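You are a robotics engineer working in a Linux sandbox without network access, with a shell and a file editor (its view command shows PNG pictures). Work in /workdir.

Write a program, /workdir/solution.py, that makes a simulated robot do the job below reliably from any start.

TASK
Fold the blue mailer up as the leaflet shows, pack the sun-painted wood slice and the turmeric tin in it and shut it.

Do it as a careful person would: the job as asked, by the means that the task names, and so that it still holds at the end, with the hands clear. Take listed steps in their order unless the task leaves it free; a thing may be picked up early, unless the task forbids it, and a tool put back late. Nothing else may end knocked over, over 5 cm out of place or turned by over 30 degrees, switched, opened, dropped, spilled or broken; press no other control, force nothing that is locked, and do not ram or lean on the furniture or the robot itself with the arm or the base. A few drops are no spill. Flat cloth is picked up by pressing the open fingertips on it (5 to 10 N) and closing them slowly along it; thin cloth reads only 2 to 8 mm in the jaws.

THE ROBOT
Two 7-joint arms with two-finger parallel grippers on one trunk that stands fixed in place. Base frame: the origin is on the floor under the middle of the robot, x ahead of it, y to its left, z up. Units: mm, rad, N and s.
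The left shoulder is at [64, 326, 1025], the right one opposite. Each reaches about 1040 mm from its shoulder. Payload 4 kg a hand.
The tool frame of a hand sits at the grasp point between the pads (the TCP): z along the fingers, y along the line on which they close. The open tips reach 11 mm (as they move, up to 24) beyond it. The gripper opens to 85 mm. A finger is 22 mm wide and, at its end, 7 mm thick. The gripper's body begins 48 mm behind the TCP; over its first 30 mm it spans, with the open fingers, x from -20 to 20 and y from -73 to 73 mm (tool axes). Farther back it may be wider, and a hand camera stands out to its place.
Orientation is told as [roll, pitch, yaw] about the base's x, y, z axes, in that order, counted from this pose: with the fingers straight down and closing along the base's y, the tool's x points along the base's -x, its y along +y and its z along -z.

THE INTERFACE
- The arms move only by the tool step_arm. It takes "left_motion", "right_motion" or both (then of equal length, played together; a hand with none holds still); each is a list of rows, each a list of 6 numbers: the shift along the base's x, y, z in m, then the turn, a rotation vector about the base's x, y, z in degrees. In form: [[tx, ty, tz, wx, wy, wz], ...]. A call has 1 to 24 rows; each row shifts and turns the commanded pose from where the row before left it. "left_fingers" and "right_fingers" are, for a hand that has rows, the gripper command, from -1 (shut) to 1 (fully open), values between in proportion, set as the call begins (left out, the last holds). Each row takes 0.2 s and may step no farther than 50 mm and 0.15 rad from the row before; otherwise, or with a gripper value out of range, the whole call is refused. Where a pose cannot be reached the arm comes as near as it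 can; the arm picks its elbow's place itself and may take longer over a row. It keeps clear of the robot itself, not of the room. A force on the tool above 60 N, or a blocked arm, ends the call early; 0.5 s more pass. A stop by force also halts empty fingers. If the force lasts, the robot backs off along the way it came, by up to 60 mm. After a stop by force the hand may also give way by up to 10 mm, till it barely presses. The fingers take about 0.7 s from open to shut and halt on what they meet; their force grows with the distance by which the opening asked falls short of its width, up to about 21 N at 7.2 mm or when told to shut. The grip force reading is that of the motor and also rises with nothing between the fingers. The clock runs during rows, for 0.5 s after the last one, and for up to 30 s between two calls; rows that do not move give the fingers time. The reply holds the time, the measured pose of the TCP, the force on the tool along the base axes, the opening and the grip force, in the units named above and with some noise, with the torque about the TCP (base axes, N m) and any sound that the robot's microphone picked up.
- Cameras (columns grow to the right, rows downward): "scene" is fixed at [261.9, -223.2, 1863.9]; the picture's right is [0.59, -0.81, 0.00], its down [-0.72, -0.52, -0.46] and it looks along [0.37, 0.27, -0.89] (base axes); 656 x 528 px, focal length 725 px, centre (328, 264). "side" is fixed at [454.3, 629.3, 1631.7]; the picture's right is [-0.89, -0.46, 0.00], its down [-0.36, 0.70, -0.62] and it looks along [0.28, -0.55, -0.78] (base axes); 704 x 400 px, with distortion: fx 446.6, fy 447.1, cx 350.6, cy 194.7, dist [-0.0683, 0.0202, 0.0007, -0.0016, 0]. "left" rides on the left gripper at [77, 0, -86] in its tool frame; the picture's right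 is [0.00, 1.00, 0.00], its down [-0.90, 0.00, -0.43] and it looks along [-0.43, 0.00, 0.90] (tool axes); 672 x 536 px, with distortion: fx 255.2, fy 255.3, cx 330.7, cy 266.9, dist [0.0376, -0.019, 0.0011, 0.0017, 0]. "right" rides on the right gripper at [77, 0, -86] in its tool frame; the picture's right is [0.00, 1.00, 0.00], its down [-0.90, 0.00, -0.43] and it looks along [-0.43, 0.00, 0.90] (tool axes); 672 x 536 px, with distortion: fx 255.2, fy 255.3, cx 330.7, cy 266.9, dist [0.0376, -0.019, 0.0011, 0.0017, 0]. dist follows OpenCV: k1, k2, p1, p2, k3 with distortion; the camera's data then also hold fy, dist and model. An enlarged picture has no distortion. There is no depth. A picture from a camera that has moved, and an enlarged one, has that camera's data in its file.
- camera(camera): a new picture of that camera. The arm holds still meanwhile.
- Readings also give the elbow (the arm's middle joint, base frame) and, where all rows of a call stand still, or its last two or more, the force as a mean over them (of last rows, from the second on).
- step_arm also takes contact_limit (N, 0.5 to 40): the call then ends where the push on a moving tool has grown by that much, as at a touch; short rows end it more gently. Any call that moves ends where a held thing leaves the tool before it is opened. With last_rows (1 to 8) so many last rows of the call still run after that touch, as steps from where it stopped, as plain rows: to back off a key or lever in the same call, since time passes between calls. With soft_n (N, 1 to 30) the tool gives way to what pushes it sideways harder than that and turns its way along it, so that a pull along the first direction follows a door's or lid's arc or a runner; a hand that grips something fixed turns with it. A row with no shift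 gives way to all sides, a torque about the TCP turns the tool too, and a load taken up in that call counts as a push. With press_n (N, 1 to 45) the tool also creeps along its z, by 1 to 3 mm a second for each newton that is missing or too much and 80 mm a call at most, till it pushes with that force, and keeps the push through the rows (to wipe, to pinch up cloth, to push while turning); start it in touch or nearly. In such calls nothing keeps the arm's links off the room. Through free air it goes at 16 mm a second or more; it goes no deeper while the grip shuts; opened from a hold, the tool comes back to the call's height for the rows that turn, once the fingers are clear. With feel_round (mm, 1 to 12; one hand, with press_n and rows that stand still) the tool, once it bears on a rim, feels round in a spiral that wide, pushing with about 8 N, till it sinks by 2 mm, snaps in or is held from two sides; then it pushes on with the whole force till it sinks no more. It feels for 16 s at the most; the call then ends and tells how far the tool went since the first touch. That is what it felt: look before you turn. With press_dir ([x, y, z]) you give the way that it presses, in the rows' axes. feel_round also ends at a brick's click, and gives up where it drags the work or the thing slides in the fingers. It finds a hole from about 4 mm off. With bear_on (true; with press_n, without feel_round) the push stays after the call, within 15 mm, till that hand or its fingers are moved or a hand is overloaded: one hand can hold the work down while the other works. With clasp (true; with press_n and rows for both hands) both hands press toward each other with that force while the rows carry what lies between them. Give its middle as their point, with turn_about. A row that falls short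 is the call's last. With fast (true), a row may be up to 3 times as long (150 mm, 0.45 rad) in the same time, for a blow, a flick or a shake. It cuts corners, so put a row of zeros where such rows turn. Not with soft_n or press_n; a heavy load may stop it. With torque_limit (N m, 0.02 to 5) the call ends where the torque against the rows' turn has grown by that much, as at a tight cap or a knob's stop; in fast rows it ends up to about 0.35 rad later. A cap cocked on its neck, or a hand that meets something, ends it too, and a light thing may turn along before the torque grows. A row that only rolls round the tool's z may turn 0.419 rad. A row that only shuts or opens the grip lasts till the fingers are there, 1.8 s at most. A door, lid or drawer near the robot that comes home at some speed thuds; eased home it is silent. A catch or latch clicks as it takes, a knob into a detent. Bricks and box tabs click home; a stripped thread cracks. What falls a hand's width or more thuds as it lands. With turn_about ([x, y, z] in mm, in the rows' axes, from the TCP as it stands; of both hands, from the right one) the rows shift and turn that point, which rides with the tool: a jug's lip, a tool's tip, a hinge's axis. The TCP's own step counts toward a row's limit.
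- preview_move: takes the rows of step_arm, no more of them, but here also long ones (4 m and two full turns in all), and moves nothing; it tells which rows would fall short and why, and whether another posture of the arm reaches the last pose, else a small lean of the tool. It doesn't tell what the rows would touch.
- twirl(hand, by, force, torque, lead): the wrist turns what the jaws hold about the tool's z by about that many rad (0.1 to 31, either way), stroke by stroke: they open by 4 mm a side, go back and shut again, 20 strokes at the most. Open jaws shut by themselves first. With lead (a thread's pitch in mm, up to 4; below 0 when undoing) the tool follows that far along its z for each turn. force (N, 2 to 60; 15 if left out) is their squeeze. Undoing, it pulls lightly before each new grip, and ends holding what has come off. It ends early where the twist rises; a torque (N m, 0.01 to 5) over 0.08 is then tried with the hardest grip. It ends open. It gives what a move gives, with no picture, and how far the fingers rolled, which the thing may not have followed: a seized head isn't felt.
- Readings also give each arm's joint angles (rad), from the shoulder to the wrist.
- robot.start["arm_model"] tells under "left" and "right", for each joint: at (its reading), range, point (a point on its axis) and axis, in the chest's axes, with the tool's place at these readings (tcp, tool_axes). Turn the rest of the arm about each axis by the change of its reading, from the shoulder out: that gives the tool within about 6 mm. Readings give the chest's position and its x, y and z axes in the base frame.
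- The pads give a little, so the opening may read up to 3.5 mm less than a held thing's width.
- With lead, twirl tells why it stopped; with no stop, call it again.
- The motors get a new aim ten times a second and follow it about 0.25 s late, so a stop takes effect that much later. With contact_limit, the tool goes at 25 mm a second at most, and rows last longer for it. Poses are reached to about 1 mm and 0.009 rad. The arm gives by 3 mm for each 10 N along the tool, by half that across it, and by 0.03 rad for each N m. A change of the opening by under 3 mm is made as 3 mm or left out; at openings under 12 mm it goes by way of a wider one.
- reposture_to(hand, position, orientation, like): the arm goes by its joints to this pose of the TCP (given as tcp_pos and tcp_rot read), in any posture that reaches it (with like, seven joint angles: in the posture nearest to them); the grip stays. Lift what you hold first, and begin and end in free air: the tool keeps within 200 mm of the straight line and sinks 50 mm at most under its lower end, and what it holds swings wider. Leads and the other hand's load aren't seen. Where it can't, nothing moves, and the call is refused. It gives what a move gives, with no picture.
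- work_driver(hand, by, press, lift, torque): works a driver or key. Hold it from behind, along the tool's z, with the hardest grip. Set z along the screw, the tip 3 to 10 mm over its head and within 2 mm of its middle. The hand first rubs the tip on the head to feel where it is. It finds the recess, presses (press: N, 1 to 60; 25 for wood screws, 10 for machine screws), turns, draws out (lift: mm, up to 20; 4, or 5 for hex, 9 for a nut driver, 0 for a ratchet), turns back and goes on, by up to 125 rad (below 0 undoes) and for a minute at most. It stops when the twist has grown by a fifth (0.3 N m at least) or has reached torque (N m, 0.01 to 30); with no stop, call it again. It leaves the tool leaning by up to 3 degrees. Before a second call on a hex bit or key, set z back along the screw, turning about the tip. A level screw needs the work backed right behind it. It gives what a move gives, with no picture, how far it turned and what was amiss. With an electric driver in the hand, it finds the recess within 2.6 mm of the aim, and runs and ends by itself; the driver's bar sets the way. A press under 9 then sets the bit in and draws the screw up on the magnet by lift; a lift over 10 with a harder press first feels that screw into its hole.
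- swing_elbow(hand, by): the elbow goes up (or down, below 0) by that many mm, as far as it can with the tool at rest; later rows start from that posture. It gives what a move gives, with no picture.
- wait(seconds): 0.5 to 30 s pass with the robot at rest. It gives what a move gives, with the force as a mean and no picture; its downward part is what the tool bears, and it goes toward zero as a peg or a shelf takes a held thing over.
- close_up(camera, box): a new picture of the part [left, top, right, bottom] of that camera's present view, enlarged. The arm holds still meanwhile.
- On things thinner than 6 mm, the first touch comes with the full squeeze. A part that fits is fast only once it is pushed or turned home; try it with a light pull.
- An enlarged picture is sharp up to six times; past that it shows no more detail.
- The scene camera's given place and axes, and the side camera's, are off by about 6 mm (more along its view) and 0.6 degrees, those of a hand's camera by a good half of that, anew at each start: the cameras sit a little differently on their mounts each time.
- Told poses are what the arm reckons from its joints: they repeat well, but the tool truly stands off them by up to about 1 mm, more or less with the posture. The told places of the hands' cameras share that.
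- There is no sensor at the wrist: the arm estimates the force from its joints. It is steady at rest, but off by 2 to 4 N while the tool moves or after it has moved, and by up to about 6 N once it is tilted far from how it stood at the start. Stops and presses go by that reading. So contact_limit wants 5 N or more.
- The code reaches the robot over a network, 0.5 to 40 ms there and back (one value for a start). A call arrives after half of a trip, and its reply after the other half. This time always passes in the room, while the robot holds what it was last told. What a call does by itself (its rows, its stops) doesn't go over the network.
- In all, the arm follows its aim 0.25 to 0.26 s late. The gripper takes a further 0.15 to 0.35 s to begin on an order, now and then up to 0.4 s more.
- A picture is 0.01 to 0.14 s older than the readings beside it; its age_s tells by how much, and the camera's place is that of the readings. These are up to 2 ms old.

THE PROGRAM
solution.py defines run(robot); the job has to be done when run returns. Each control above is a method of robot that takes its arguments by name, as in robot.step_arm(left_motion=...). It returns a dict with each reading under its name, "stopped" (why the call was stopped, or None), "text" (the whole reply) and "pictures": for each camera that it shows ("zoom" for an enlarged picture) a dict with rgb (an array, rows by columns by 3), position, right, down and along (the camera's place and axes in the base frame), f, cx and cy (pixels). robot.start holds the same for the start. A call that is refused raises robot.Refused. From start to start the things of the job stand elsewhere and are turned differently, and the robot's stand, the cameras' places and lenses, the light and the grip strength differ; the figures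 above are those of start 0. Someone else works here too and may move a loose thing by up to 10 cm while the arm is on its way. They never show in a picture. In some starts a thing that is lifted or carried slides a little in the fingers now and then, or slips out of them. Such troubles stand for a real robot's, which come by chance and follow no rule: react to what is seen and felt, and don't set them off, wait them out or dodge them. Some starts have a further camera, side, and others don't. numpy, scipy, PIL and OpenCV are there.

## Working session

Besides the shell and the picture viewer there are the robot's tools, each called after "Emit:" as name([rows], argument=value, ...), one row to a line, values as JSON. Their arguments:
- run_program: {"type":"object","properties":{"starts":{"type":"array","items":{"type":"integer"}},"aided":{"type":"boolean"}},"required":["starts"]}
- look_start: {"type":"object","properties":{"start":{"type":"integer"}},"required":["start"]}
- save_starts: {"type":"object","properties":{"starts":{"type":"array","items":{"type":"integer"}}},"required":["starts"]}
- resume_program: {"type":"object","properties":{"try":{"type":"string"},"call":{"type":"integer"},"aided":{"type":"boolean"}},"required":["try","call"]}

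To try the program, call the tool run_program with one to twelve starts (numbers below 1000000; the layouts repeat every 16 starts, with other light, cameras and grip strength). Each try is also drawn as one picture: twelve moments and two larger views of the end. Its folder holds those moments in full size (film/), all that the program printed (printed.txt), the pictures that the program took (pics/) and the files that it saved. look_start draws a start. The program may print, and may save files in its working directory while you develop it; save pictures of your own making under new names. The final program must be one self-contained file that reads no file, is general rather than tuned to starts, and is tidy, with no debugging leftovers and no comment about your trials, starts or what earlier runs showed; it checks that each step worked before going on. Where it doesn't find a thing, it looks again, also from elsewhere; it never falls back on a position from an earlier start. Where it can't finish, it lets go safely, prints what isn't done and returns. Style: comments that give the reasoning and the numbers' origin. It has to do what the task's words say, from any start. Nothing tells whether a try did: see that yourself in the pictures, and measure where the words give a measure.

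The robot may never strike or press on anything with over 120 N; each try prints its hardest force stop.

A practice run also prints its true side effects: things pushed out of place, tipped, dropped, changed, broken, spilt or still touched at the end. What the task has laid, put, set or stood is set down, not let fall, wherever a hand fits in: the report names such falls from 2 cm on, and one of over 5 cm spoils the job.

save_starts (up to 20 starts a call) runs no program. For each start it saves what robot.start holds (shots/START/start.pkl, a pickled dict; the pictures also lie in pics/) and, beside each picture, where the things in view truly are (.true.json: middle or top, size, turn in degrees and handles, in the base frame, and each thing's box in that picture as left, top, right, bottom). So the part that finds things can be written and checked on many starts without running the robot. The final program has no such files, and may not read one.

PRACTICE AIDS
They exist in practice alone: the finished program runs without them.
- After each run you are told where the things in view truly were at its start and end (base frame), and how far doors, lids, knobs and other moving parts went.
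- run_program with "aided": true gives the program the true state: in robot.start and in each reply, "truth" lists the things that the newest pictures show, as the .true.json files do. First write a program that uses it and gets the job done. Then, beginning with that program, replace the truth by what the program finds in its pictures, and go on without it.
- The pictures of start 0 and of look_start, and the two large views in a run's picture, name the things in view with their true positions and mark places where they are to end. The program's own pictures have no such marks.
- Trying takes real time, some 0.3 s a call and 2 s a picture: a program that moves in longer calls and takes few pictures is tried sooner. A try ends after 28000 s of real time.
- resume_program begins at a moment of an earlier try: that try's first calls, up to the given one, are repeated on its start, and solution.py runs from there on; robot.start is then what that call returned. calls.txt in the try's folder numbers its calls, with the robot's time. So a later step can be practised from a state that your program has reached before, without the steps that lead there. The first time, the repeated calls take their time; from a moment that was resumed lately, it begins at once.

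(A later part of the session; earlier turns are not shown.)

```bash
cd /workdir; ls; ls runs/032_start0 runs/032_start0/pics runs/032_start0/film
```

```text
dev
pics
runs
shots
solution.py
start0
tools_sum.py
runs/032_start0:
calls.txt
film
film.png
l2.pkl
l2.png
l3.pkl
l3.png
pics
printed.txt
s3.pkl
s3.png
solution.py

runs/032_start0/film:
00_311s.png
01_328s.png
02_328s.png
03_346s.png
04_365s.png
05_386s.png
06_386s.png
07_393s.png
08_416s.png
09_429s.png
10_429s.png
11_429s.png

runs/032_start0/pics:
250_scene.json
250_scene.png
258_left.json
258_left.png
267_left.json
267_left.png
268_scene.json
268_scene.png
```

```bash
cd /workdir; cat dev/lib0.py
```

```text
import numpy as np, pickle, json
from PIL import Image
from scipy.spatial.transform import Rotation as Rot
R0=np.diag([-1.,1.,-1.])
def rpy(r): return Rot.from_euler('xyz',r).as_matrix()@R0
def rx(a): return Rot.from_euler('x',a,degrees=True).as_matrix()
def ry(a): return Rot.from_euler('y',a,degrees=True).as_matrix()
def rz(a): return Rot.from_euler('z',a,degrees=True).as_matrix()
V=lambda *a: np.array(a,float)
class Bot:
    def __init__(s,robot):
        s.r=robot; s.last=robot.start; s.n=0
        s.cmd={h:s.meas(h) for h in('left','right')}
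    def meas(s,h): return np.array(s.last[h+'_tcp_pos'],float), rpy(s.last[h+'_tcp_rot'])
    def F(s,h): return np.array(s.last[h+'_contact_force'])
    def go(s,grip={},step=40,turn=0.13,hold=0,kw={},**paths):
        n=max(len(p) for p in paths.values())
        rows={h:[] for h in paths}
        for i in range(n):
            d={}
            for h,p in paths.items():
                q,R=p[min(i,len(p)-1)]; c,C=s.cmd[h]
                d[h]=(np.array(q)-c,Rot.from_matrix(R@C.T).as_rotvec()); s.cmd[h]=(np.array(q,float),R)
            k=max(1,max(int(np.ceil(max(np.linalg.norm(a)/step,np.linalg.norm(b)/turn))) for a,b in d.values()))
            for h,(a,b) in d.items(): rows[h]+=[[*map(float,a/k/1000),*map(float,np.degrees(b)/k)]]*k
        for h in rows: rows[h]+=[[0.]*6]*hold
        N=len(next(iter(rows.values())))
        for i in range(0,N,24):
            a={h+'_motion':rows[h][i:i+24] for h in rows}
            a.update({h+'_fingers':g for h,g in grip.items()})
            s.last=s.r.step_arm(**a,**kw); s.n+=1
            if 'out of reach' in s.last['text']: raise RuntimeError([l for l in s.last['text'].split('\n') if 'reach' in l])
            if s.last['stopped'] and 'held thing left' in s.last['stopped']:
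                print('(held thing left)')
                for h in paths: s.cmd[h]=s.meas(h)
                return s.go(step=step,turn=turn,hold=hold,kw=kw,**{h:[p[-1]] for h,p in paths.items()})
            if s.last['stopped']:
                print('STOP',s.last['stopped'][:70])
                for h in paths: s.cmd[h]=s.meas(h)
                break
        return s.last
    def pic(s,c,name=None,box=None):
        r=s.r.close_up(camera=c,box=box) if box is not None else s.r.camera(camera=c); s.n+=1
        p=r['pictures']['zoom' if box is not None else c]
        if name:
            Image.fromarray(p['rgb']).save(name+'.png'); pickle.dump(p,open(name+'.pkl','wb'))
        s.truth=r.get('truth')
        return p
class Arm:
    def __init__(s,m,chest):
        s.q0=np.array(m['at']); s.lim=np.array(m['range']); s.P=np.array(m['point'])+chest
        s.A=np.array(m['axis']); s.A/=np.linalg.norm(s.A,axis=1)[:,None]
        s.p=np.array(m['tcp'])+chest; s.R=np.array(m['tool_axes']).T
    def fk(s,q):
        R=np.eye(3); t=np.zeros(3); P=[];A=[]
        Qs=Rot.from_rotvec(s.A*(q-s.q0)[:,None]).as_matrix()
        for i in range(7):
            P.append(R@s.P[i]+t);A.append(R@s.A[i])
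            t=t+R@(s.P[i]-Qs[i]@s.P[i]); R=R@Qs[i]
        return R@s.p+t,R@s.R,np.array(P),np.array(A)
    def ik(s,p,R,q=None,bias=0.1,it=80):
        best=None
        for q7 in ([None] if q is not None else (-2,0,2)):
            x=np.array(q,float) if q7 is None else V(-.4,.8,0,1.2,0,1.1,q7)
            for k in range(it):
                c,C,P,A=s.fk(x)
                e=np.r_[(p-c)/300,Rot.from_matrix(R@C.T).as_rotvec()]
                J=np.r_[np.cross(A,c-P).T/300,A.T]
                Ji=J.T@np.linalg.inv(J@J.T+1e-4*np.eye(6))
                g=-bias*x*V(0,0,.3,0,1.5,.2,.1)*(k<it-15)
                d=Ji@e+(np.eye(7)-Ji@J)@g
                x=np.clip(x+d*min(1,.4/(np.abs(d).max()+1e-9)),s.lim[:,0]+.02,s.lim[:,1]-.02)
            err=np.linalg.norm(e)*300
            if best is None or err<best[1]-.5: best=(x,err)
        return best
def arms():
    st=pickle.load(open('/workdir/shots/0/start.pkl','rb'))
    return {h:Arm(st['arm_model'][h],np.array(st['chest position'])) for h in('left','right')}
def repost(b,h,p,R):
    q,e=ARMS[h].ik(p,R)
    b.last=b.r.reposture_to(hand=h,position=list(map(float,p)),orientation=list(map(float,Rot.from_matrix(R@R0.T).as_euler('xyz'))),like=list(map(float,q))); b.n+=1
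    b.cmd[h]=b.meas(h)
    print('repost',h,np.round(b.last[h+'_joint angles'],2),b.last['stopped'])
def tool(z,x):
    z=np.array(z,float); z/=np.linalg.norm(z); x=np.array(x,float); x-=z*(x@z); x/=np.linalg.norm(x)
    return np.c_[x,np.cross(z,x),z]
def say(b,*hs,tag=''):
    for h in hs:
        L=b.last; c=b.cmd[h][0]
        print(f"[{b.n}] {tag} {h[0]} t={L['clock']} d={np.round(np.array(L[h+'_tcp_pos'])-c,1)} F={L[h+'_contact_force']} w={L[h+'_grip_width']}",[l for l in L['text'].split('\n') if 'reach' in l or 'sound' in l or 'heard' in l or 'clear' in l])
def angs(b):
    t=b.last.get('truth') or b.truth
    return {x['name'].replace('blue mailer ',''):x.get('now',(x.get('centre'),x.get('yaw'),x.get('tilt'))) for x in t if 'mailer' in x['name'] and 'inside' not in x['name']}
ARMS=arms()
def project(p,X):
    d=np.asarray(X,float)-p['position']; z=d@p['along']; x=d@p['right']/z; y=d@p['down']/z
    if 'dist' in p:
        k1,k2,p1,p2,k3=p['dist']; r=x*x+y*y; g=1+r*(k1+r*(k2+r*k3))
        x,y=x*g+2*p1*x*y+p2*(r+2*x*x),y*g+p1*(r+2*y*y)+2*p2*x*y
    return np.stack([p['f']*x+p['cx'],p.get('fy',p['f'])*y+p['cy']],-1)
def rectify(p,O,ex,ey,xr,yr,s,grid=10):
    import cv2
    xs=np.arange(xr[0],xr[1],1/s); ys=np.arange(yr[1],yr[0],-1/s)
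    X=O+xs[None,:,None]*np.array(ex)+ys[:,None,None]*np.array(ey)
    m=(project(p,X)-.5).astype(np.float32)
    im=cv2.remap(p['rgb'],m[...,0],m[...,1],cv2.INTER_CUBIC).copy()
    if grid:
        o=im.copy()
        for x in range(int(np.ceil(xr[0]/grid))*grid,int(xr[1]),grid):
            c=int(round((x-xr[0])*s)); cv2.line(o,(c,0),(c,9999),(255,255,0) if x%50 else (255,0,0),1)
            if x%(2*grid)==0: cv2.putText(im,str(x),(c,10),0,.35,(255,255,255)); cv2.putText(o,str(x),(c,10),0,.35,(255,255,255))
        for y in range(int(np.ceil(yr[0]/grid))*grid,int(yr[1]),grid):
            c=int(round((yr[1]-y)*s)); cv2.line(o,(0,c),(9999,c),(255,255,0) if y%50 else (255,0,0),1)
            if y%(2*grid)==0: cv2.putText(im,str(y),(0,c),0,.35,(255,255,255)); cv2.putText(o,str(y),(0,c),0,.35,(255,255,255))
        im=cv2.addWeighted(im,.7,o,.3,0)
    return im
BO=V(622,9,740); BR=rz(0.8)
def at(p,z,x,off=(0,0,24)):
    R=BR@tool(z,x); return BO+BR@np.array(p,float)-R@np.array(off,float),R
def tipof(b,h,off=(0,0,24)):
    p,R=b.meas(h); return np.round(BR.T@(p+R@np.array(off,float)-BO),1)
def sync(b,h): b.cmd[h]=b.meas(h)
def A(b,*names):
    a=angs(b); return {n:a.get(n) for n in names+('blue mailer',)}
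sd=lambda a:np.sin(np.radians(a)); cd=lambda a:np.cos(np.radians(a))
def reach(w): return 24-13*(max(w,0)/85)**2.6
def GW(w): return float(np.clip(w/42.5-1,-1,1))
def fix(b,h,pose,**k):
    sync(b,h); b.go(**{h:[pose]},**k)
def st(b,h,tag,*names):
    a=angs(b); m=a.get('blue mailer'); L=b.last
    print(f"[{b.n}] {tag} d={np.round(np.array(L[h+'_tcp_pos'])-b.cmd[h][0],1)} F={L[h+'_contact_force']}",[a.get(n) for n in names],m and (m[0],m[1],m[2]),*[l[:120] for l in L['text'].split('\n') if 'reach' in l or 'sound' in l or 'hear' in l or 'clear' in l or 'click' in l])
def lean(h,pose,F):
    """pose commanded so that the tool pushes with F (box axes)"""
    p,R=pose; r=p-V(60,330 if h=='left' else -330,p[2]); r/=np.linalg.norm(r); z=V(0,0,1)
    C=.87*np.eye(3)-.07*np.outer(r,r)-.31*np.outer(z,z)+.22*(np.outer(r,z)+np.outer(z,r))
    return p+C@(BR@np.array(F,float)),R
def loc(p,z,x,off=(0,0,24)):
    R=tool(z,x); return np.array(p,float)-R@np.array(off,float),R
def Wd(pose): return BO+BR@pose[0],BR@pose[1]
def front(s,a,v0=40,d=33,g=30):
    e=V(-cd(a),0,sd(a)); Y=V(0,1,0)
    return loc(V(-51.5,0,1.35)+e*d+Y*s*v0,-e*cd(g)-s*Y*sd(g),e*sd(g)-s*Y*cd(g))
def back(s,a,v0=72,d=28,g=66):
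    e=V(cd(a),0,sd(a)); Y=V(0,1,0)
    return loc(V(51.5,0,1.35)+e*d+Y*s*v0,-e*cd(g)-s*Y*sd(g),e*sd(g)-s*Y*cd(g))
def tilt(pose,t,c=V(-51.5,0,0)):
    Q=ry(-t); return c+Q@(pose[0]-c),Q@pose[1]
def up(pose,d): return pose[0]+np.array(d,float),pose[1]
def backoff(pose,d): return pose[0]-pose[1][:,2]*d,pose[1]
def repq(b,h,pose,q):
    p,R=pose
    b.last=b.r.reposture_to(hand=h,position=list(map(float,p)),orientation=list(map(float,Rot.from_matrix(R@R0.T).as_euler('xyz'))),like=list(map(float,q))); b.n+=1
    b.cmd[h]=b.meas(h)
def jst(b,h,tag=''):
    L=b.last; p,R=b.meas(h); c,C=b.cmd[h]
    print(f"[{b.n}] {tag} t={L['clock']} q={np.round(L[h+'_joint angles'],2).tolist()} d={np.linalg.norm(p-c):.1f} {np.degrees(Rot.from_matrix(R@C.T).magnitude()):.1f}",*[l[:200] for l in L['text'].split('\n') if 'reach' in l or 'clear' in l or 'short' in l])

def TR(b,*names):
    a=angs(b); m=a.get('blue mailer')
    return ' '.join(f'{n}={a.get(n)}' for n in names)+(f' box={m[0]},{m[1]+90},{m[2]}' if m else '')
def S(b,h,tag,*names):
    L=b.last; p,R=b.meas(h); c,C=b.cmd[h]
    print(f"[{b.n}] {tag} d={np.round(p-c,1).tolist()} F={L[h+'_contact_force']} w={L[h+'_grip_width']}",TR(b,*names),*[l[:160] for l in L['text'].split('\n') if 'reach' in l or 'sound' in l or 'hear' in l or 'clear' in l or 'click' in l])
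def setbox(b):
    global BO,BR
    T={t['name']:t for t in (b.last.get('truth') or b.truth)}
    m=T['blue mailer']; BO=V(*m['centre'][:2],740); BR=rz(m['yaw']+90)
def G(b,grip={},**k):
    for h in('left','right'):
        if h in k: k[h]=[Wd(p) for p in k[h]]
    return b.go(grip=grip,**k)
def arange(a,b,s): return np.linspace(a,b,max(1,int(np.ceil(abs(b-a)/s)))+1)[1:]
def ramp(s,a,w,v0=45,top=48,deep=21,g=52):
    """wall edge at angle a rests on the lower pad, 'deep' from its tip; hand as for the pinch at 'top'"""
    p,R=front(s,top,v0,59-deep,g); n=V(sd(top),0,cd(top))
    e=lambda a:59*V(-cd(a),0,sd(a))
    return p+e(a)-e(top)+n*(w-2.7)/2+R[:,2]*(24-reach(w)),R
def press(s,u,v,z,w=68,t=30):
    return loc((u,s*v,z),(0,-s*sd(t),-cd(t)),(0,-s,0),(-11,0,reach(w)))
def leanb(h,pose,F):
    p,R=lean(h,Wd(pose),F); return BR.T@(p-BO),BR.T@R

def presser(s,k,a,off=0,d=48,v0=35,t=20):
    """fingertip corner on the outer face of the front (k=-1) or back (k=1) wall at angle a"""
    e=V(k*cd(a),0,sd(a)); n=V(k*sd(a),0,-cd(a))
    R=tool((0,-s*sd(t),-cd(t)),(-1,0,0)); c=V(11*k,0,24); c[1]=6.5*np.sign(-R[2,1])
    return V(k*51.5,s*v0,1.35)+e*d+n*(1.35+off)-R@c,R
def goto(b,h,pose,n=2,tol=.6,**k):
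    """bring the MEASURED pose to the wanted one"""
    off=np.zeros(3)
    for i in range(n):
        e=Wd(pose)[0]-b.meas(h)[0]
        if np.linalg.norm(e)<tol: break
        c,C=b.cmd[h]; b.go(**{h:[(c+e,C)]},step=3,hold=1)
def setf(x,y,yaw,z=740):
    global BO,BR
    BO=V(x,y,z); BR=rz(yaw)
def edgepress(s,a,v0=35,t=20):
    R=tool((0,-s*sd(t),-cd(t)),(-1,0,0)); c=V(0,6.5*np.sign(-R[2,1]),24)
    return V(-51.5-59*cd(a),s*v0,1.35+59*sd(a)-1.35*cd(a))-R@c,R
def lidpress(s,a,d=72,v0=15,t=25,k=0):
    """fingertip's front corner on the outer face of the back wall/lid at angle a; camera away from the robot"""
    e=V(cd(a),0,sd(a)); n=V(sd(a),0,-cd(a))
    R=tool((-sd(k),-s*sd(t),-cd(t)),(1,0,0)); c=V(-11,6.5*np.sign(-R[2,1]),24)
    return V(51.5,s*v0,1.35)+e*d+n*1.35-R@c,R
def earpose(s,k,g,dl,w,z=28,phi=16,u0=51.5,v0=79):
    """pushing pad g inside the wall's plane, tips dl inside the ear's hinge"""
    return loc((k*(u0-g+w/2),s*(v0-dl),z),(0,-s*cd(phi),-sd(phi)),(0,0,1),(0,0,reach(w)))
def rollpose(s,v,z,phi,w=0,at=0,lam=22,u=-6):
    """tips (at=0 middle, -1 lower/outer pad, 1 upper/inner pad) at (u,v,z); pitch phi below level; closing across the side's creases"""
    z0=V(0,-s*cd(phi),-sd(phi)); y=V(0,-s*sd(phi),cd(phi)); X=V(1,0,0)
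    R=tool(z0*cd(lam)+X*sd(lam),X)
    return V(u,s*v,z)-at*y*w/2-R[:,2]*reach(w),R
def rolled(pose,s,r):
    Q=rx(s*r); c=V(0,-s*83,0); return c+Q@(pose[0]-c),Q@pose[1]
SIDE={1:'left',-1:'right'}
def ear(b,s,k):
    h=SIDE[s]; name=h+(' front ear' if k<0 else ' back ear'); wall='front wall' if k<0 else 'back wall'
    E=lambda g,dl,z=30,phi=18,w=0: earpose(s,k,g+w/2,dl,w,z=z,phi=phi)
    G(b,**{h:[E(-36,-80,25,30)]},grip={h:-1})
    G(b,**{h:[E(-36,-36,17,30),E(6,-36,17,30),E(18,-26,17,30)]},step=12,hold=1); S(b,h,'45',name,wall)
    G(b,**{h:[E(21,-16,24,24),E(18,-10)]},step=6,hold=1); S(b,h,'80',name,wall)
    G(b,**{h:[E(18,-10,w=34)]},grip={h:GW(34)},hold=3)
    G(b,**{h:[E(9,-8,w=34),E(9,15,w=34),E(7,28,w=34)]},step=8,hold=1); S(b,h,'140',name,wall)
    G(b,**{h:[E(2,28)]},grip={h:-1},hold=3,step=3); S(b,h,'shut',name,wall)
    G(b,**{h:[E(8,28,w=34)]},grip={h:GW(34)},hold=2,step=3)
    G(b,**{h:[E(8,-20,w=34),E(8,-80,w=34)]},step=15); S(b,h,'rest',name,wall)
def roll(b,s,P):
    h=SIDE[s]; o=SIDE[-s]; N=[h+' outer wall',h+' wall top',h+' inner wall',h+' back ear','back wall']
    R=lambda *a,**k: rollpose(s,*a,**k)
    G(b,**{h:[R(240,60,35),R(232,14,35)]},grip={h:-1}); jst(b,h)
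    G(b,**{o:[rolled(P,s,8)]},step=8,turn=.05,hold=1); S(b,h,'tilted',*N)
    G(b,**{h:[R(190,14,35)]},step=10,hold=1); S(b,h,'under',*N)
    G(b,**{h:[R(187,35,30)],o:[P]},step=6,turn=.05,hold=1); S(b,h,'level',*N)
    G(b,**{h:[R(170,62,30),R(145,66,30),R(117,62,30)]},step=8,hold=1); S(b,h,'raised',*N)
    G(b,**{h:[R(117,62,30,50)]},grip={h:GW(50)},hold=3); S(b,h,'open',*N)
    G(b,**{h:[R(86,42,30,50,-1)]},step=6,hold=1); S(b,h,'up',*N)
    G(b,**{h:[R(85,42,p,50,-1) for p in arange(30,60,6)]},hold=1); S(b,h,'60',*N)
    G(b,**{h:[R(84.5,42,p,50,-1) for p in arange(60,90,6)]},hold=1); S(b,h,'90',*N); jst(b,h)
    for z,w in((31,36),(19,24)):
        G(b,**{h:[R(84.5,z,90,w,-1)]},grip={h:GW(w)},step=6,hold=2); S(b,h,w,*N)
    G(b,**{h:[R(84.5,19,90,10,-1)]},grip={h:-1},step=6,hold=4); S(b,h,'shut',*N)
    G(b,**{h:[R(79.5,19,90,26)]},grip={h:GW(26)},hold=3); S(b,h,'open',*N)
def seat(b,s):
    h=SIDE[s]; N=[h+' outer wall',h+' wall top',h+' inner wall','back wall']; R=lambda *a,**k: rollpose(s,*a,**k)
    G(b,**{h:[R(79.5,80,90,26)]})
    G(b,**{h:[R(78,73,90,0)]},grip={h:-1},hold=2)
    G(b,**{h:[R(78,59,90,0)]},step=3,hold=2); S(b,h,'seat',*N)
    G(b,**{h:[R(78,90,90,0)]},hold=1); S(b,h,'off',*N)
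HOLD=lambda s,a=90: front(s,a,25,46,45)
def hold(b,s,a=90):
    h=SIDE[s]
    G(b,**{h:[up(HOLD(s,a),(0,s*60,110)),up(HOLD(s,a),(0,0,45))]},grip={h:GW(30)}); G(b,**{h:[HOLD(s,a)]},step=10); G(b,**{h:[HOLD(s,a)]},grip={h:-1},hold=3); S(b,h,'hold','front wall')
def letgo(b,s,P):
    h=SIDE[s]
    G(b,**{h:[P]},grip={h:GW(30)},hold=3); G(b,**{h:[up(P,(0,0,45)),up(P,(0,s*130,90))]})
def home(b,h):
    s=1 if h=='left' else -1; p,R=b.cmd[h]
    q=b.last[h+'_joint angles']; T=(V(540,s*300,980),tool((0,-s*.4,-1),(0,-s,0)))
    if abs(q[4])<.8: b.go(**{h:[T]})
    else:
        b.go(**{h:[(V(p[0],s*max(s*p[1],260),max(p[2],960)),R)]}); repost(b,h,*T)
def tuckframe(th,a):
    """corner (tuck hinge), direction of the tuck and its outer normal"""
    c=V(51.5-99*sd(th),0,60.35+99*cd(th)); t=th+a
    return c,V(-sd(t),0,cd(t)),V(cd(t),0,sd(t))
def tuckpinch(s,a,th=0,r=20):
    c,e,n=tuckframe(th,a); return loc(c+e*r+V(0,s*36,0),V(0,-s,0)*cd(25)-e*sd(25),-e)
def closer(s,th,a,lean,w=50,l=34,v=0,off=(0,0,0)):
    c,e,n=tuckframe(th,a); p=c+e*l+n*1.35+V(0,s*v,0)+V(*off)
    R=tool((sd(lean),0,-cd(lean)),(0,-s,0)); return p+V(cd(lean),0,sd(lean))*w/2-R[:,2]*reach(w),R
def topress(s,w=68,z=62,v=77): return loc((0,s*v,z),(0,-s*cd(6),-sd(6)),(0,0,1),(-11,0,reach(w)))
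def wing(b,s,u0=52.):
    h=SIDE[s]; name=h+' lid wing'
    E=lambda g,dl,w=0: earpose(s,1,g,dl,w,z=112,phi=10,u0=u0,v0=71) if w==0 else earpose(s,1,g+w/2,dl,w,z=112,phi=10,u0=u0,v0=71)
    G(b,**{h:[E(-36,-90)]},grip={h:-1})
    G(b,**{h:[E(-36,-38),E(10,-38),E(24,-26)]},step=12,hold=1); S(b,h,'45',name,'lid')
    G(b,**{h:[E(24,-16),E(20,-10)]},step=6,hold=1); S(b,h,'80',name,'lid')
    G(b,**{h:[E(20,-10,w=38)]},grip={h:GW(38)},hold=3)
    G(b,**{h:[E(10,-8,w=38),E(9,15,w=38),E(7,28,w=38)]},step=8,hold=1); S(b,h,'140',name,'lid')
    G(b,**{h:[E(2,28)]},grip={h:-1},hold=3,step=3); S(b,h,'shut',name,'lid')
    G(b,**{h:[E(9,28,w=38)]},grip={h:GW(38)},hold=2,step=3)
    G(b,**{h:[E(9,-20,w=38),E(9,-80,w=38)]},step=15); S(b,h,'rest',name,'lid')
def straddle(s,th,a,w=40,l=30):
    """front tip on the tuck at l from its crease, rear tip on the lid"""
    c,e,n=tuckframe(th,a); p=c+e*l+n*1.35; d=V(sd(th),0,-cd(th)); o=c+V(cd(th),0,sd(th))*1.35
    k=(p-o)@d; l1=k+np.sqrt(w*w-np.sum((p-o-k*d)**2)); y=o+l1*d-p
    return closer(s,th,a,max(0,np.degrees(np.arctan2(y[2],y[0]))),w,l)
def onlid(s,th,l1,lean,w=40):
    c,e,n=tuckframe(th,0); p=c-e*l1+n*1.35
    R=tool((sd(lean),0,-cd(lean)),(0,-s,0)); return p-V(cd(lean),0,sd(lean))*w/2-R[:,2]*reach(w),R
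```

```bash
cd /workdir; cat dev/e8.py; echo ------; cat dev/model.py; echo -----; cat dev/t.py; echo ----; cat dev/mont.py
```

```text
def run(robot):
    b=Bot(robot); setf(579,5,0); T=('tuck flap','lid'); H=topress(1)
    G(b,left=[up(H,(0,60,40)),up(H,(0,0,12))],grip={'left':GW(68)}); S(b,'left','over',*T); G(b,left=[H,up(H,(0,0,-10))],step=4,hold=1); S(b,'left','pressing',*T)
    C=lambda *a,**k: straddle(-1,*a,**k)
    G(b,right=[up(C(0,60),(0,-60,60)),up(C(0,60),(0,0,20))],grip={'right':GW(40)})
    for k in [[(10,68),(30,72),(43,88)],[(50,110),(54,115)],[(60,114)],[(66,111)]]:
        G(b,right=[C(*q) for q in k],step=6,hold=1); S(b,'right',k[-1],*T)
    b.pic('left','l2')
    for k in [(70,28,12),(80,24,5),(90,24,5)]:
        G(b,right=[onlid(-1,*k)],step=4,hold=1); S(b,'right',k,*T)
    G(b,right=[up(onlid(-1,90,24,5),(0,0,-5))],step=4,hold=1); S(b,'right','firm',*T)
    G(b,right=[up(onlid(-1,90,24,5),(0,0,60))],step=6,hold=1); S(b,'right','up',*T)
    p,R=b.cmd['left']; b.go(left=[(p+V(0,0,20),R),(p+V(0,80,60),R)]); b.last=robot.wait(seconds=10); S(b,'right','end',*T); b.pic('left','l3'); b.pic('scene','s3')
------
import numpy as np, cv2
from scipy.spatial.transform import Rotation as Rot
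TH=2.7
def _sym(half): return half+[(u,-v) for u,v in half[::-1]]
def _panels():
    notch=[(-110.5+11*np.cos(a),11*np.sin(a)) for a in np.radians([0,30,60,90])]
    P={'base':(None,None,None,_sym([(-51.5,83),(51.5,83)])),
       'front':('base',(-51.5,0),(0,1),_sym(notch+[(-110.5,80.3),(-51.5,80.3)])),
       'back':('base',(51.5,0),(0,-1),_sym([(51.5,80.3),(110.5,80.3)])),
       'lid':('back',(110.5,0),(0,-1),_sym([(110.5,72.4),(209.5,72.4)])),
       'tuck':('lid',(209.5,0),(0,-1),_sym([(209.5,67.3),(241,67.3),(249.6,64.9),(256.5,59.9),(260.4,53),(262,45)]))}
    ear=[(54.1,79),(54.1,123.1),(58,127),(92.1,127),(106.4,102.4),(108,79)]
    for s,n in((1,'L'),(-1,'R')):
        m=lambda pts:[(u,s*v) for u,v in pts]
        P['fear'+n]=('front',(0,s*79),(s,0),m([(-u,v) for u,v in ear]))
        P['bear'+n]=('back',(0,s*79),(s,0),m(ear))
        P['outer'+n]=('base',(0,s*83),(s,0),m([(-52.4,83),(-52.4,142),(52.4,142),(52.4,83)]))
        P['top'+n]=('outer'+n,(0,s*142),(s,0),m([(-48.8,142),(-48.8,149),(48.8,149),(48.8,142)]))
        P['inner'+n]=('top'+n,(0,s*149),(s,0),m([(-48.8,149),(-45.6,205.6),(45.6,205.6),(48.8,149)]))
        P['wing'+n]=('lid',(0,s*71),(s,0),m([(112.3,71),(113.8,79.7),(118.8,89.5),(127.1,100.4),(139.5,111.3),(154.3,121.6),(184.9,121.6),(202.4,71)]))
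    return P
PANELS=_panels()
def frames(ang,O=(0,0,0),R=np.eye(3)):
    F={}
    for n,(par,h,ax,_) in PANELS.items():
        if par is None: F[n]=(np.array(R),np.array(O,float)+R@np.array([0,0,TH/2])); continue
        Q=Rot.from_rotvec(np.r_[ax,0]*np.radians(ang.get(n,0.))).as_matrix(); h=np.r_[h,0.]; Rp,tp=F[par]
        F[n]=(Rp@Q,tp+Rp@(h-Q@h))
    return F
def _samples(poly,d=3.):
    poly=np.array(poly,float); out=[]
    for a,b in zip(poly,np.roll(poly,-1,0)):
        k=max(1,int(np.linalg.norm(b-a)/1.5)); out+=[a+(b-a)*i/k for i in range(k)]
    c=poly.astype(np.float32)
    out+=[(u,v) for u in np.arange(poly[:,0].min(),poly[:,0].max(),d) for v in np.arange(poly[:,1].min(),poly[:,1].max(),d) if cv2.pointPolygonTest(c,(u,v),False)>0]
    return np.c_[np.array(out),np.zeros(len(out))]
SAMP={n:_samples(p[3]) for n,p in PANELS.items()}
def tipz(w): return 24-57.2+np.sqrt(57.5**2-(w/2-5.7)**2)
def hand_prims(w):
    """boxes (name, centre, R, half) in tool frame"""
    t=tipz(w); B=[]; I=np.eye(3)
    def box(n,x,y,z): B.append((n,np.array([np.mean(x),np.mean(y),np.mean(z)]),I,np.abs([np.diff(x)[0],np.diff(y)[0],np.diff(z)[0]])/2))
    def link(n,a,b,r,hx):
        a=np.array(a,float);b=np.array(b,float);d=b-a;L=np.linalg.norm(d);d/=L
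        B.append((n,np.r_[0,(a+b)/2],np.array([[1,0,0],[0,d[1],d[0]],[0,-d[0],d[1]]]),np.array([hx,r,L/2+r*.7])))
    th=.8*(1-w/85)
    for s,n in((1,'+'),(-1,'-')):
        box('pad'+n,(-11,11),(s*w/2,s*(w/2+6.5)),(t-37.5,t))
        box('fol'+n,(-11,11),(s*(w/2+6),s*(w/2+13)),(t-40,t-6))
        j=(s*(w/2+7.5),t-44.5); c=(s*(w/2+25.5),t-51); d=(s*(30.6+31.5*np.cos(th)+3.8*np.sin(th)),-83.7+31.5*np.sin(th)-3.8*np.cos(th))
        link('knu'+n,j,c,6.5,14); link('cou'+n,c,d,6,12); link('dri'+n,d,(s*30.6,-83.7),7,12); link('spr'+n,(s*13.2,-77.7),j,5.5,19.5)
    box('palm',(-20,20),(-38,38),(-100,-55)); box('palm',(-20,20),(-10,10),(-60,-48))
    box('blk',(-54,-30),(-17,17),(-122,-82)); box('cam',(65,100),(-15,15),(-117,-82)); box('vis',(38,80),(-45,45),(-166,-130))
    return B
CYL=[('body',38,-140,-90),('wrist',47,-350,-135)]
def hand_dist(X,pose,w):
    p,R=pose; Y=(X-p)@R; D=[];N=[]
    for n,c,Q,h in hand_prims(w):
        q=np.abs((Y-c)@Q)-h; D.append(np.linalg.norm(np.maximum(q,0),axis=1)+np.minimum(q.max(1),0)); N.append(n)
    for n,r,a,b in CYL:
        q=np.c_[np.hypot(Y[:,0],Y[:,1])-r,np.abs(Y[:,2]-(a+b)/2)-(b-a)/2]; D.append(np.linalg.norm(np.maximum(q,0),axis=1)+np.minimum(q.max(1),0)); N.append(n)
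    return np.array(D),N
CORN=np.array([[i,j,k] for i in(-1,1) for j in(-1,1) for k in(-1,1)],float)
def hand_pts(pose,w):
    p,R=pose; out=[];N=[]
    g=np.array([[i,j,k] for i in(-1,0,1) for j in(-1,0,1) for k in(-1,0,1)],float)
    for n,c,Q,h in hand_prims(w): out.append((g*h)@Q.T+c); N+=[n]*27
    for n,r,a,b in CYL:
        q=[(r*np.cos(t),r*np.sin(t),z) for t in np.arange(12)*np.pi/6 for z in np.linspace(a,b,5)]; out.append(q); N+=[n]*60
    return np.vstack(out)@R.T+p,N
def clear(pose,w,ang,O=(0,0,0),R=np.eye(3),lim=6,other=None,table=0):
    """near contacts of hand (box frame) with panels"""
    out=[]
    for n,(Q,t) in frames(ang,O,R).items():
        D,N=hand_dist(SAMP[n]@Q.T+t,pose,w); d=D.min(1)-TH/2
        for i in np.argsort(d)[:2]:
            if d[i]<lim: out.append(f'{n}/{N[i]}:{d[i]:.1f}')
    X,N=hand_pts(pose,w); i=X[:,2].argmin()
    if X[i,2]-table<lim: out.append(f'table/{N[i]}:{X[i,2]-table:.1f}')
    if other is not None:
        D,M=hand_dist(X,*other); a,b=np.unravel_index(D.argmin(),D.shape); out.append(f'other {N[b]}/{M[a]}:{D.min():.0f}')
    return ' '.join(out)
def draw(ang,hands=(),O=(0,0,0),R=np.eye(3),views=((180,0),(90,0),(180,90),(215,30)),S=1.1,size=440,c=(0,0,90)):
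    ims=[]
    for az,el in views:
        a,e=np.radians([az,el]); n=np.array([np.cos(a)*np.cos(e),np.sin(a)*np.cos(e),np.sin(e)]); r=np.array([-np.sin(a),np.cos(a),0]); up=np.cross(n,r)
        im=np.full((size,size,3),255,np.uint8); L=[]
        for k,(Q,t) in frames(ang,O,R).items():
            X=np.c_[PANELS[k][3],np.zeros(len(PANELS[k][3]))]@Q.T+t; L.append((X,(120,170,240),0))
        for (pose,w),col in zip(hands,((200,90,90),(90,170,90))):
            p,Rt=pose
            for _,cc,Q,h in hand_prims(w): L.append((((CORN*h)@Q.T+cc)@Rt.T+p,col,1))
            for _,rr,a0,b0 in CYL: L.append((np.array([(rr*np.cos(t),rr*np.sin(t),z) for t in np.arange(12)*np.pi/6 for z in(a0,b0)])@Rt.T+p,col,1))
        cv2.line(im,(0,int(size/2+S*c[2]*up[2])),(size,int(size/2+S*c[2]*up[2])),(200,200,200))
        for X,col,hull in sorted(L,key=lambda l:l[0].mean(0)@n):
            q=(np.c_[(X-c)@r,-(X-c)@up]*S+size/2).astype(np.int32); q=cv2.convexHull(q) if hull else q
            o=im.copy(); cv2.fillPoly(o,[q],col); im=cv2.addWeighted(im,.4,o,.6,0); cv2.polylines(im,[q],True,(0,0,0))
        ims.append(im)
    return np.hstack(ims)
-----
import sys; sys.path.insert(0,'/workdir/dev')
from lib0 import *; from model import *
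def loc(p,z,x,off=(0,0,24)):
    R=tool(z,x); return np.array(p,float)-R@np.array(off,float),R
np.set_printoptions(precision=2,suppress=True,linewidth=170)
def W(pose,O=V(552,0,740),R=np.eye(3)): return O+R@pose[0],R@pose[1]
def ikpath(h,poses,O=V(552,0,740),every=1):
    q=None
    for i,p in enumerate(poses):
        q,e=ARMS[h].ik(*W(p,O),q=q)
        if i%every==0: print(h,i,q,round(e,1),ARMS[h].fk(q)[2][[3,5]].round(0).tolist())
def front(s,a,v0=40,d=33,g=30):
    e=V(-cd(a),0,sd(a)); Y=V(0,1,0)
    return loc(V(-51.5,0,1.35)+e*d+Y*s*v0,-e*cd(g)-s*Y*sd(g),e*sd(g)-s*Y*cd(g))
def back(s,a,v0=72,d=22,g=62):
    e=V(cd(a),0,sd(a)); Y=V(0,1,0)
    return loc(V(51.5,0,1.35)+e*d+Y*s*v0,-e*cd(g)-s*Y*sd(g),e*sd(g)-s*Y*cd(g))
def tilt(pose,t,c=V(-51.5,0,0)):
    Q=ry(-t); return c+Q@(pose[0]-c),Q@pose[1]
----
import sys,glob,os
from PIL import Image, ImageDraw
# usage: mont.py run cols width names...
run=glob.glob(f'/workdir/runs/{int(sys.argv[1]):03d}_*')[0]; cols=int(sys.argv[2]); w=int(sys.argv[3])
fs=[]
for n in sys.argv[4:]: fs+=sorted(glob.glob(f'{run}/{n}.png'))
ims=[Image.open(f).convert('RGB') for f in fs]
h=max(int(i.size[1]*w/i.size[0]) for i in ims)
W=Image.new('RGB',(cols*w,h*((len(ims)+cols-1)//cols)))
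for k,(f,i) in enumerate(zip(fs,ims)):
    i=i.resize((w,int(i.size[1]*w/i.size[0])),Image.LANCZOS); ImageDraw.Draw(i).text((3,3),os.path.basename(f)[:-4],fill=(255,255,0))
    W.paste(i,(k%cols*w,k//cols*h))
W.save('/workdir/pics/m.png')
```

```bash
cd /workdir; cat runs/032_start0/printed.txt | cut -c1-260; python3 dev/mont.py 32 2 800 l2 l3 s3 film/11*
```

```text
[1] over d=[0.5, -0.5, -0.3] F=[3.5, 4.1, -0.3] w=68.0 tuck flap=56.6 lid=-1.2 box=[584.0, 5.0, 741.0],-3.0,0
[2] pressing d=[0.9, -0.6, 8.2] F=[2.8, 1.4, 15.3] w=68.0 tuck flap=56.6 lid=-1.2 box=[584.0, 5.0, 741.0],-3.0,0
[4] (43, 88) d=[-0.5, 0.2, 0.6] F=[-1.3, 1.5, 1.3] w=40.8 tuck flap=82.1 lid=42.9 box=[584.0, 5.0, 741.0],-3.0,0
[5] (54, 115) d=[-1.6, 0.0, 1.5] F=[-3.8, 1.6, 2.7] w=41.3 tuck flap=102.4 lid=55.4 box=[584.0, 5.0, 741.0],-3.0,0
[6] (60, 114) d=[0.0, 0.2, 2.1] F=[-1.6, 1.3, 1.7] w=41.3 tuck flap=104.9 lid=59.4 box=[584.0, 5.0, 741.0],-3.0,0
[7] (66, 111) d=[0.1, 0.4, 0.7] F=[-0.3, 1.5, 0.7] w=41.3 tuck flap=104.9 lid=64.6 box=[584.0, 5.0, 741.0],-3.0,0
[9] (70, 28, 12) d=[1.0, -0.6, 0.9] F=[2.4, 0.2, 0.3] w=40.5 tuck flap=104.0 lid=68.1 box=[583.0, 5.0, 741.0],-3.0,0
[10] (80, 24, 5) d=[2.3, -0.1, 4.8] F=[2.9, 0.3, 6.3] w=40.8 tuck flap=101.4 lid=74.4 box=[583.0, 5.0, 741.0],-3.0,0
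[11] (90, 24, 5) d=[7.7, -0.2, 15.0] F=[5.3, -2.3, 18.7] w=44.3 tuck flap=101.3 lid=74.6 box=[583.0, 5.0, 741.0],-3.0,0
[12] firm d=[12.0, -0.1, 17.0] F=[11.2, -1.2, 20.6] w=46.7 tuck flap=101.3 lid=74.7 box=[583.0, 5.0, 742.0],-3.0,0
[13] up d=[-0.0, 0.1, -0.1] F=[-1.1, 0.9, -1.7] w=39.7 tuck flap=101.4 lid=74.3 box=[583.0, 5.0, 741.0],-3.0,0
[14] end d=[0.2, 0.1, -0.2] F=[-1.3, 1.0, -1.6] w=39.7 tuck flap=101.4 lid=74.1 box=[583.0, 5.0, 741.0],-3.0,0
```

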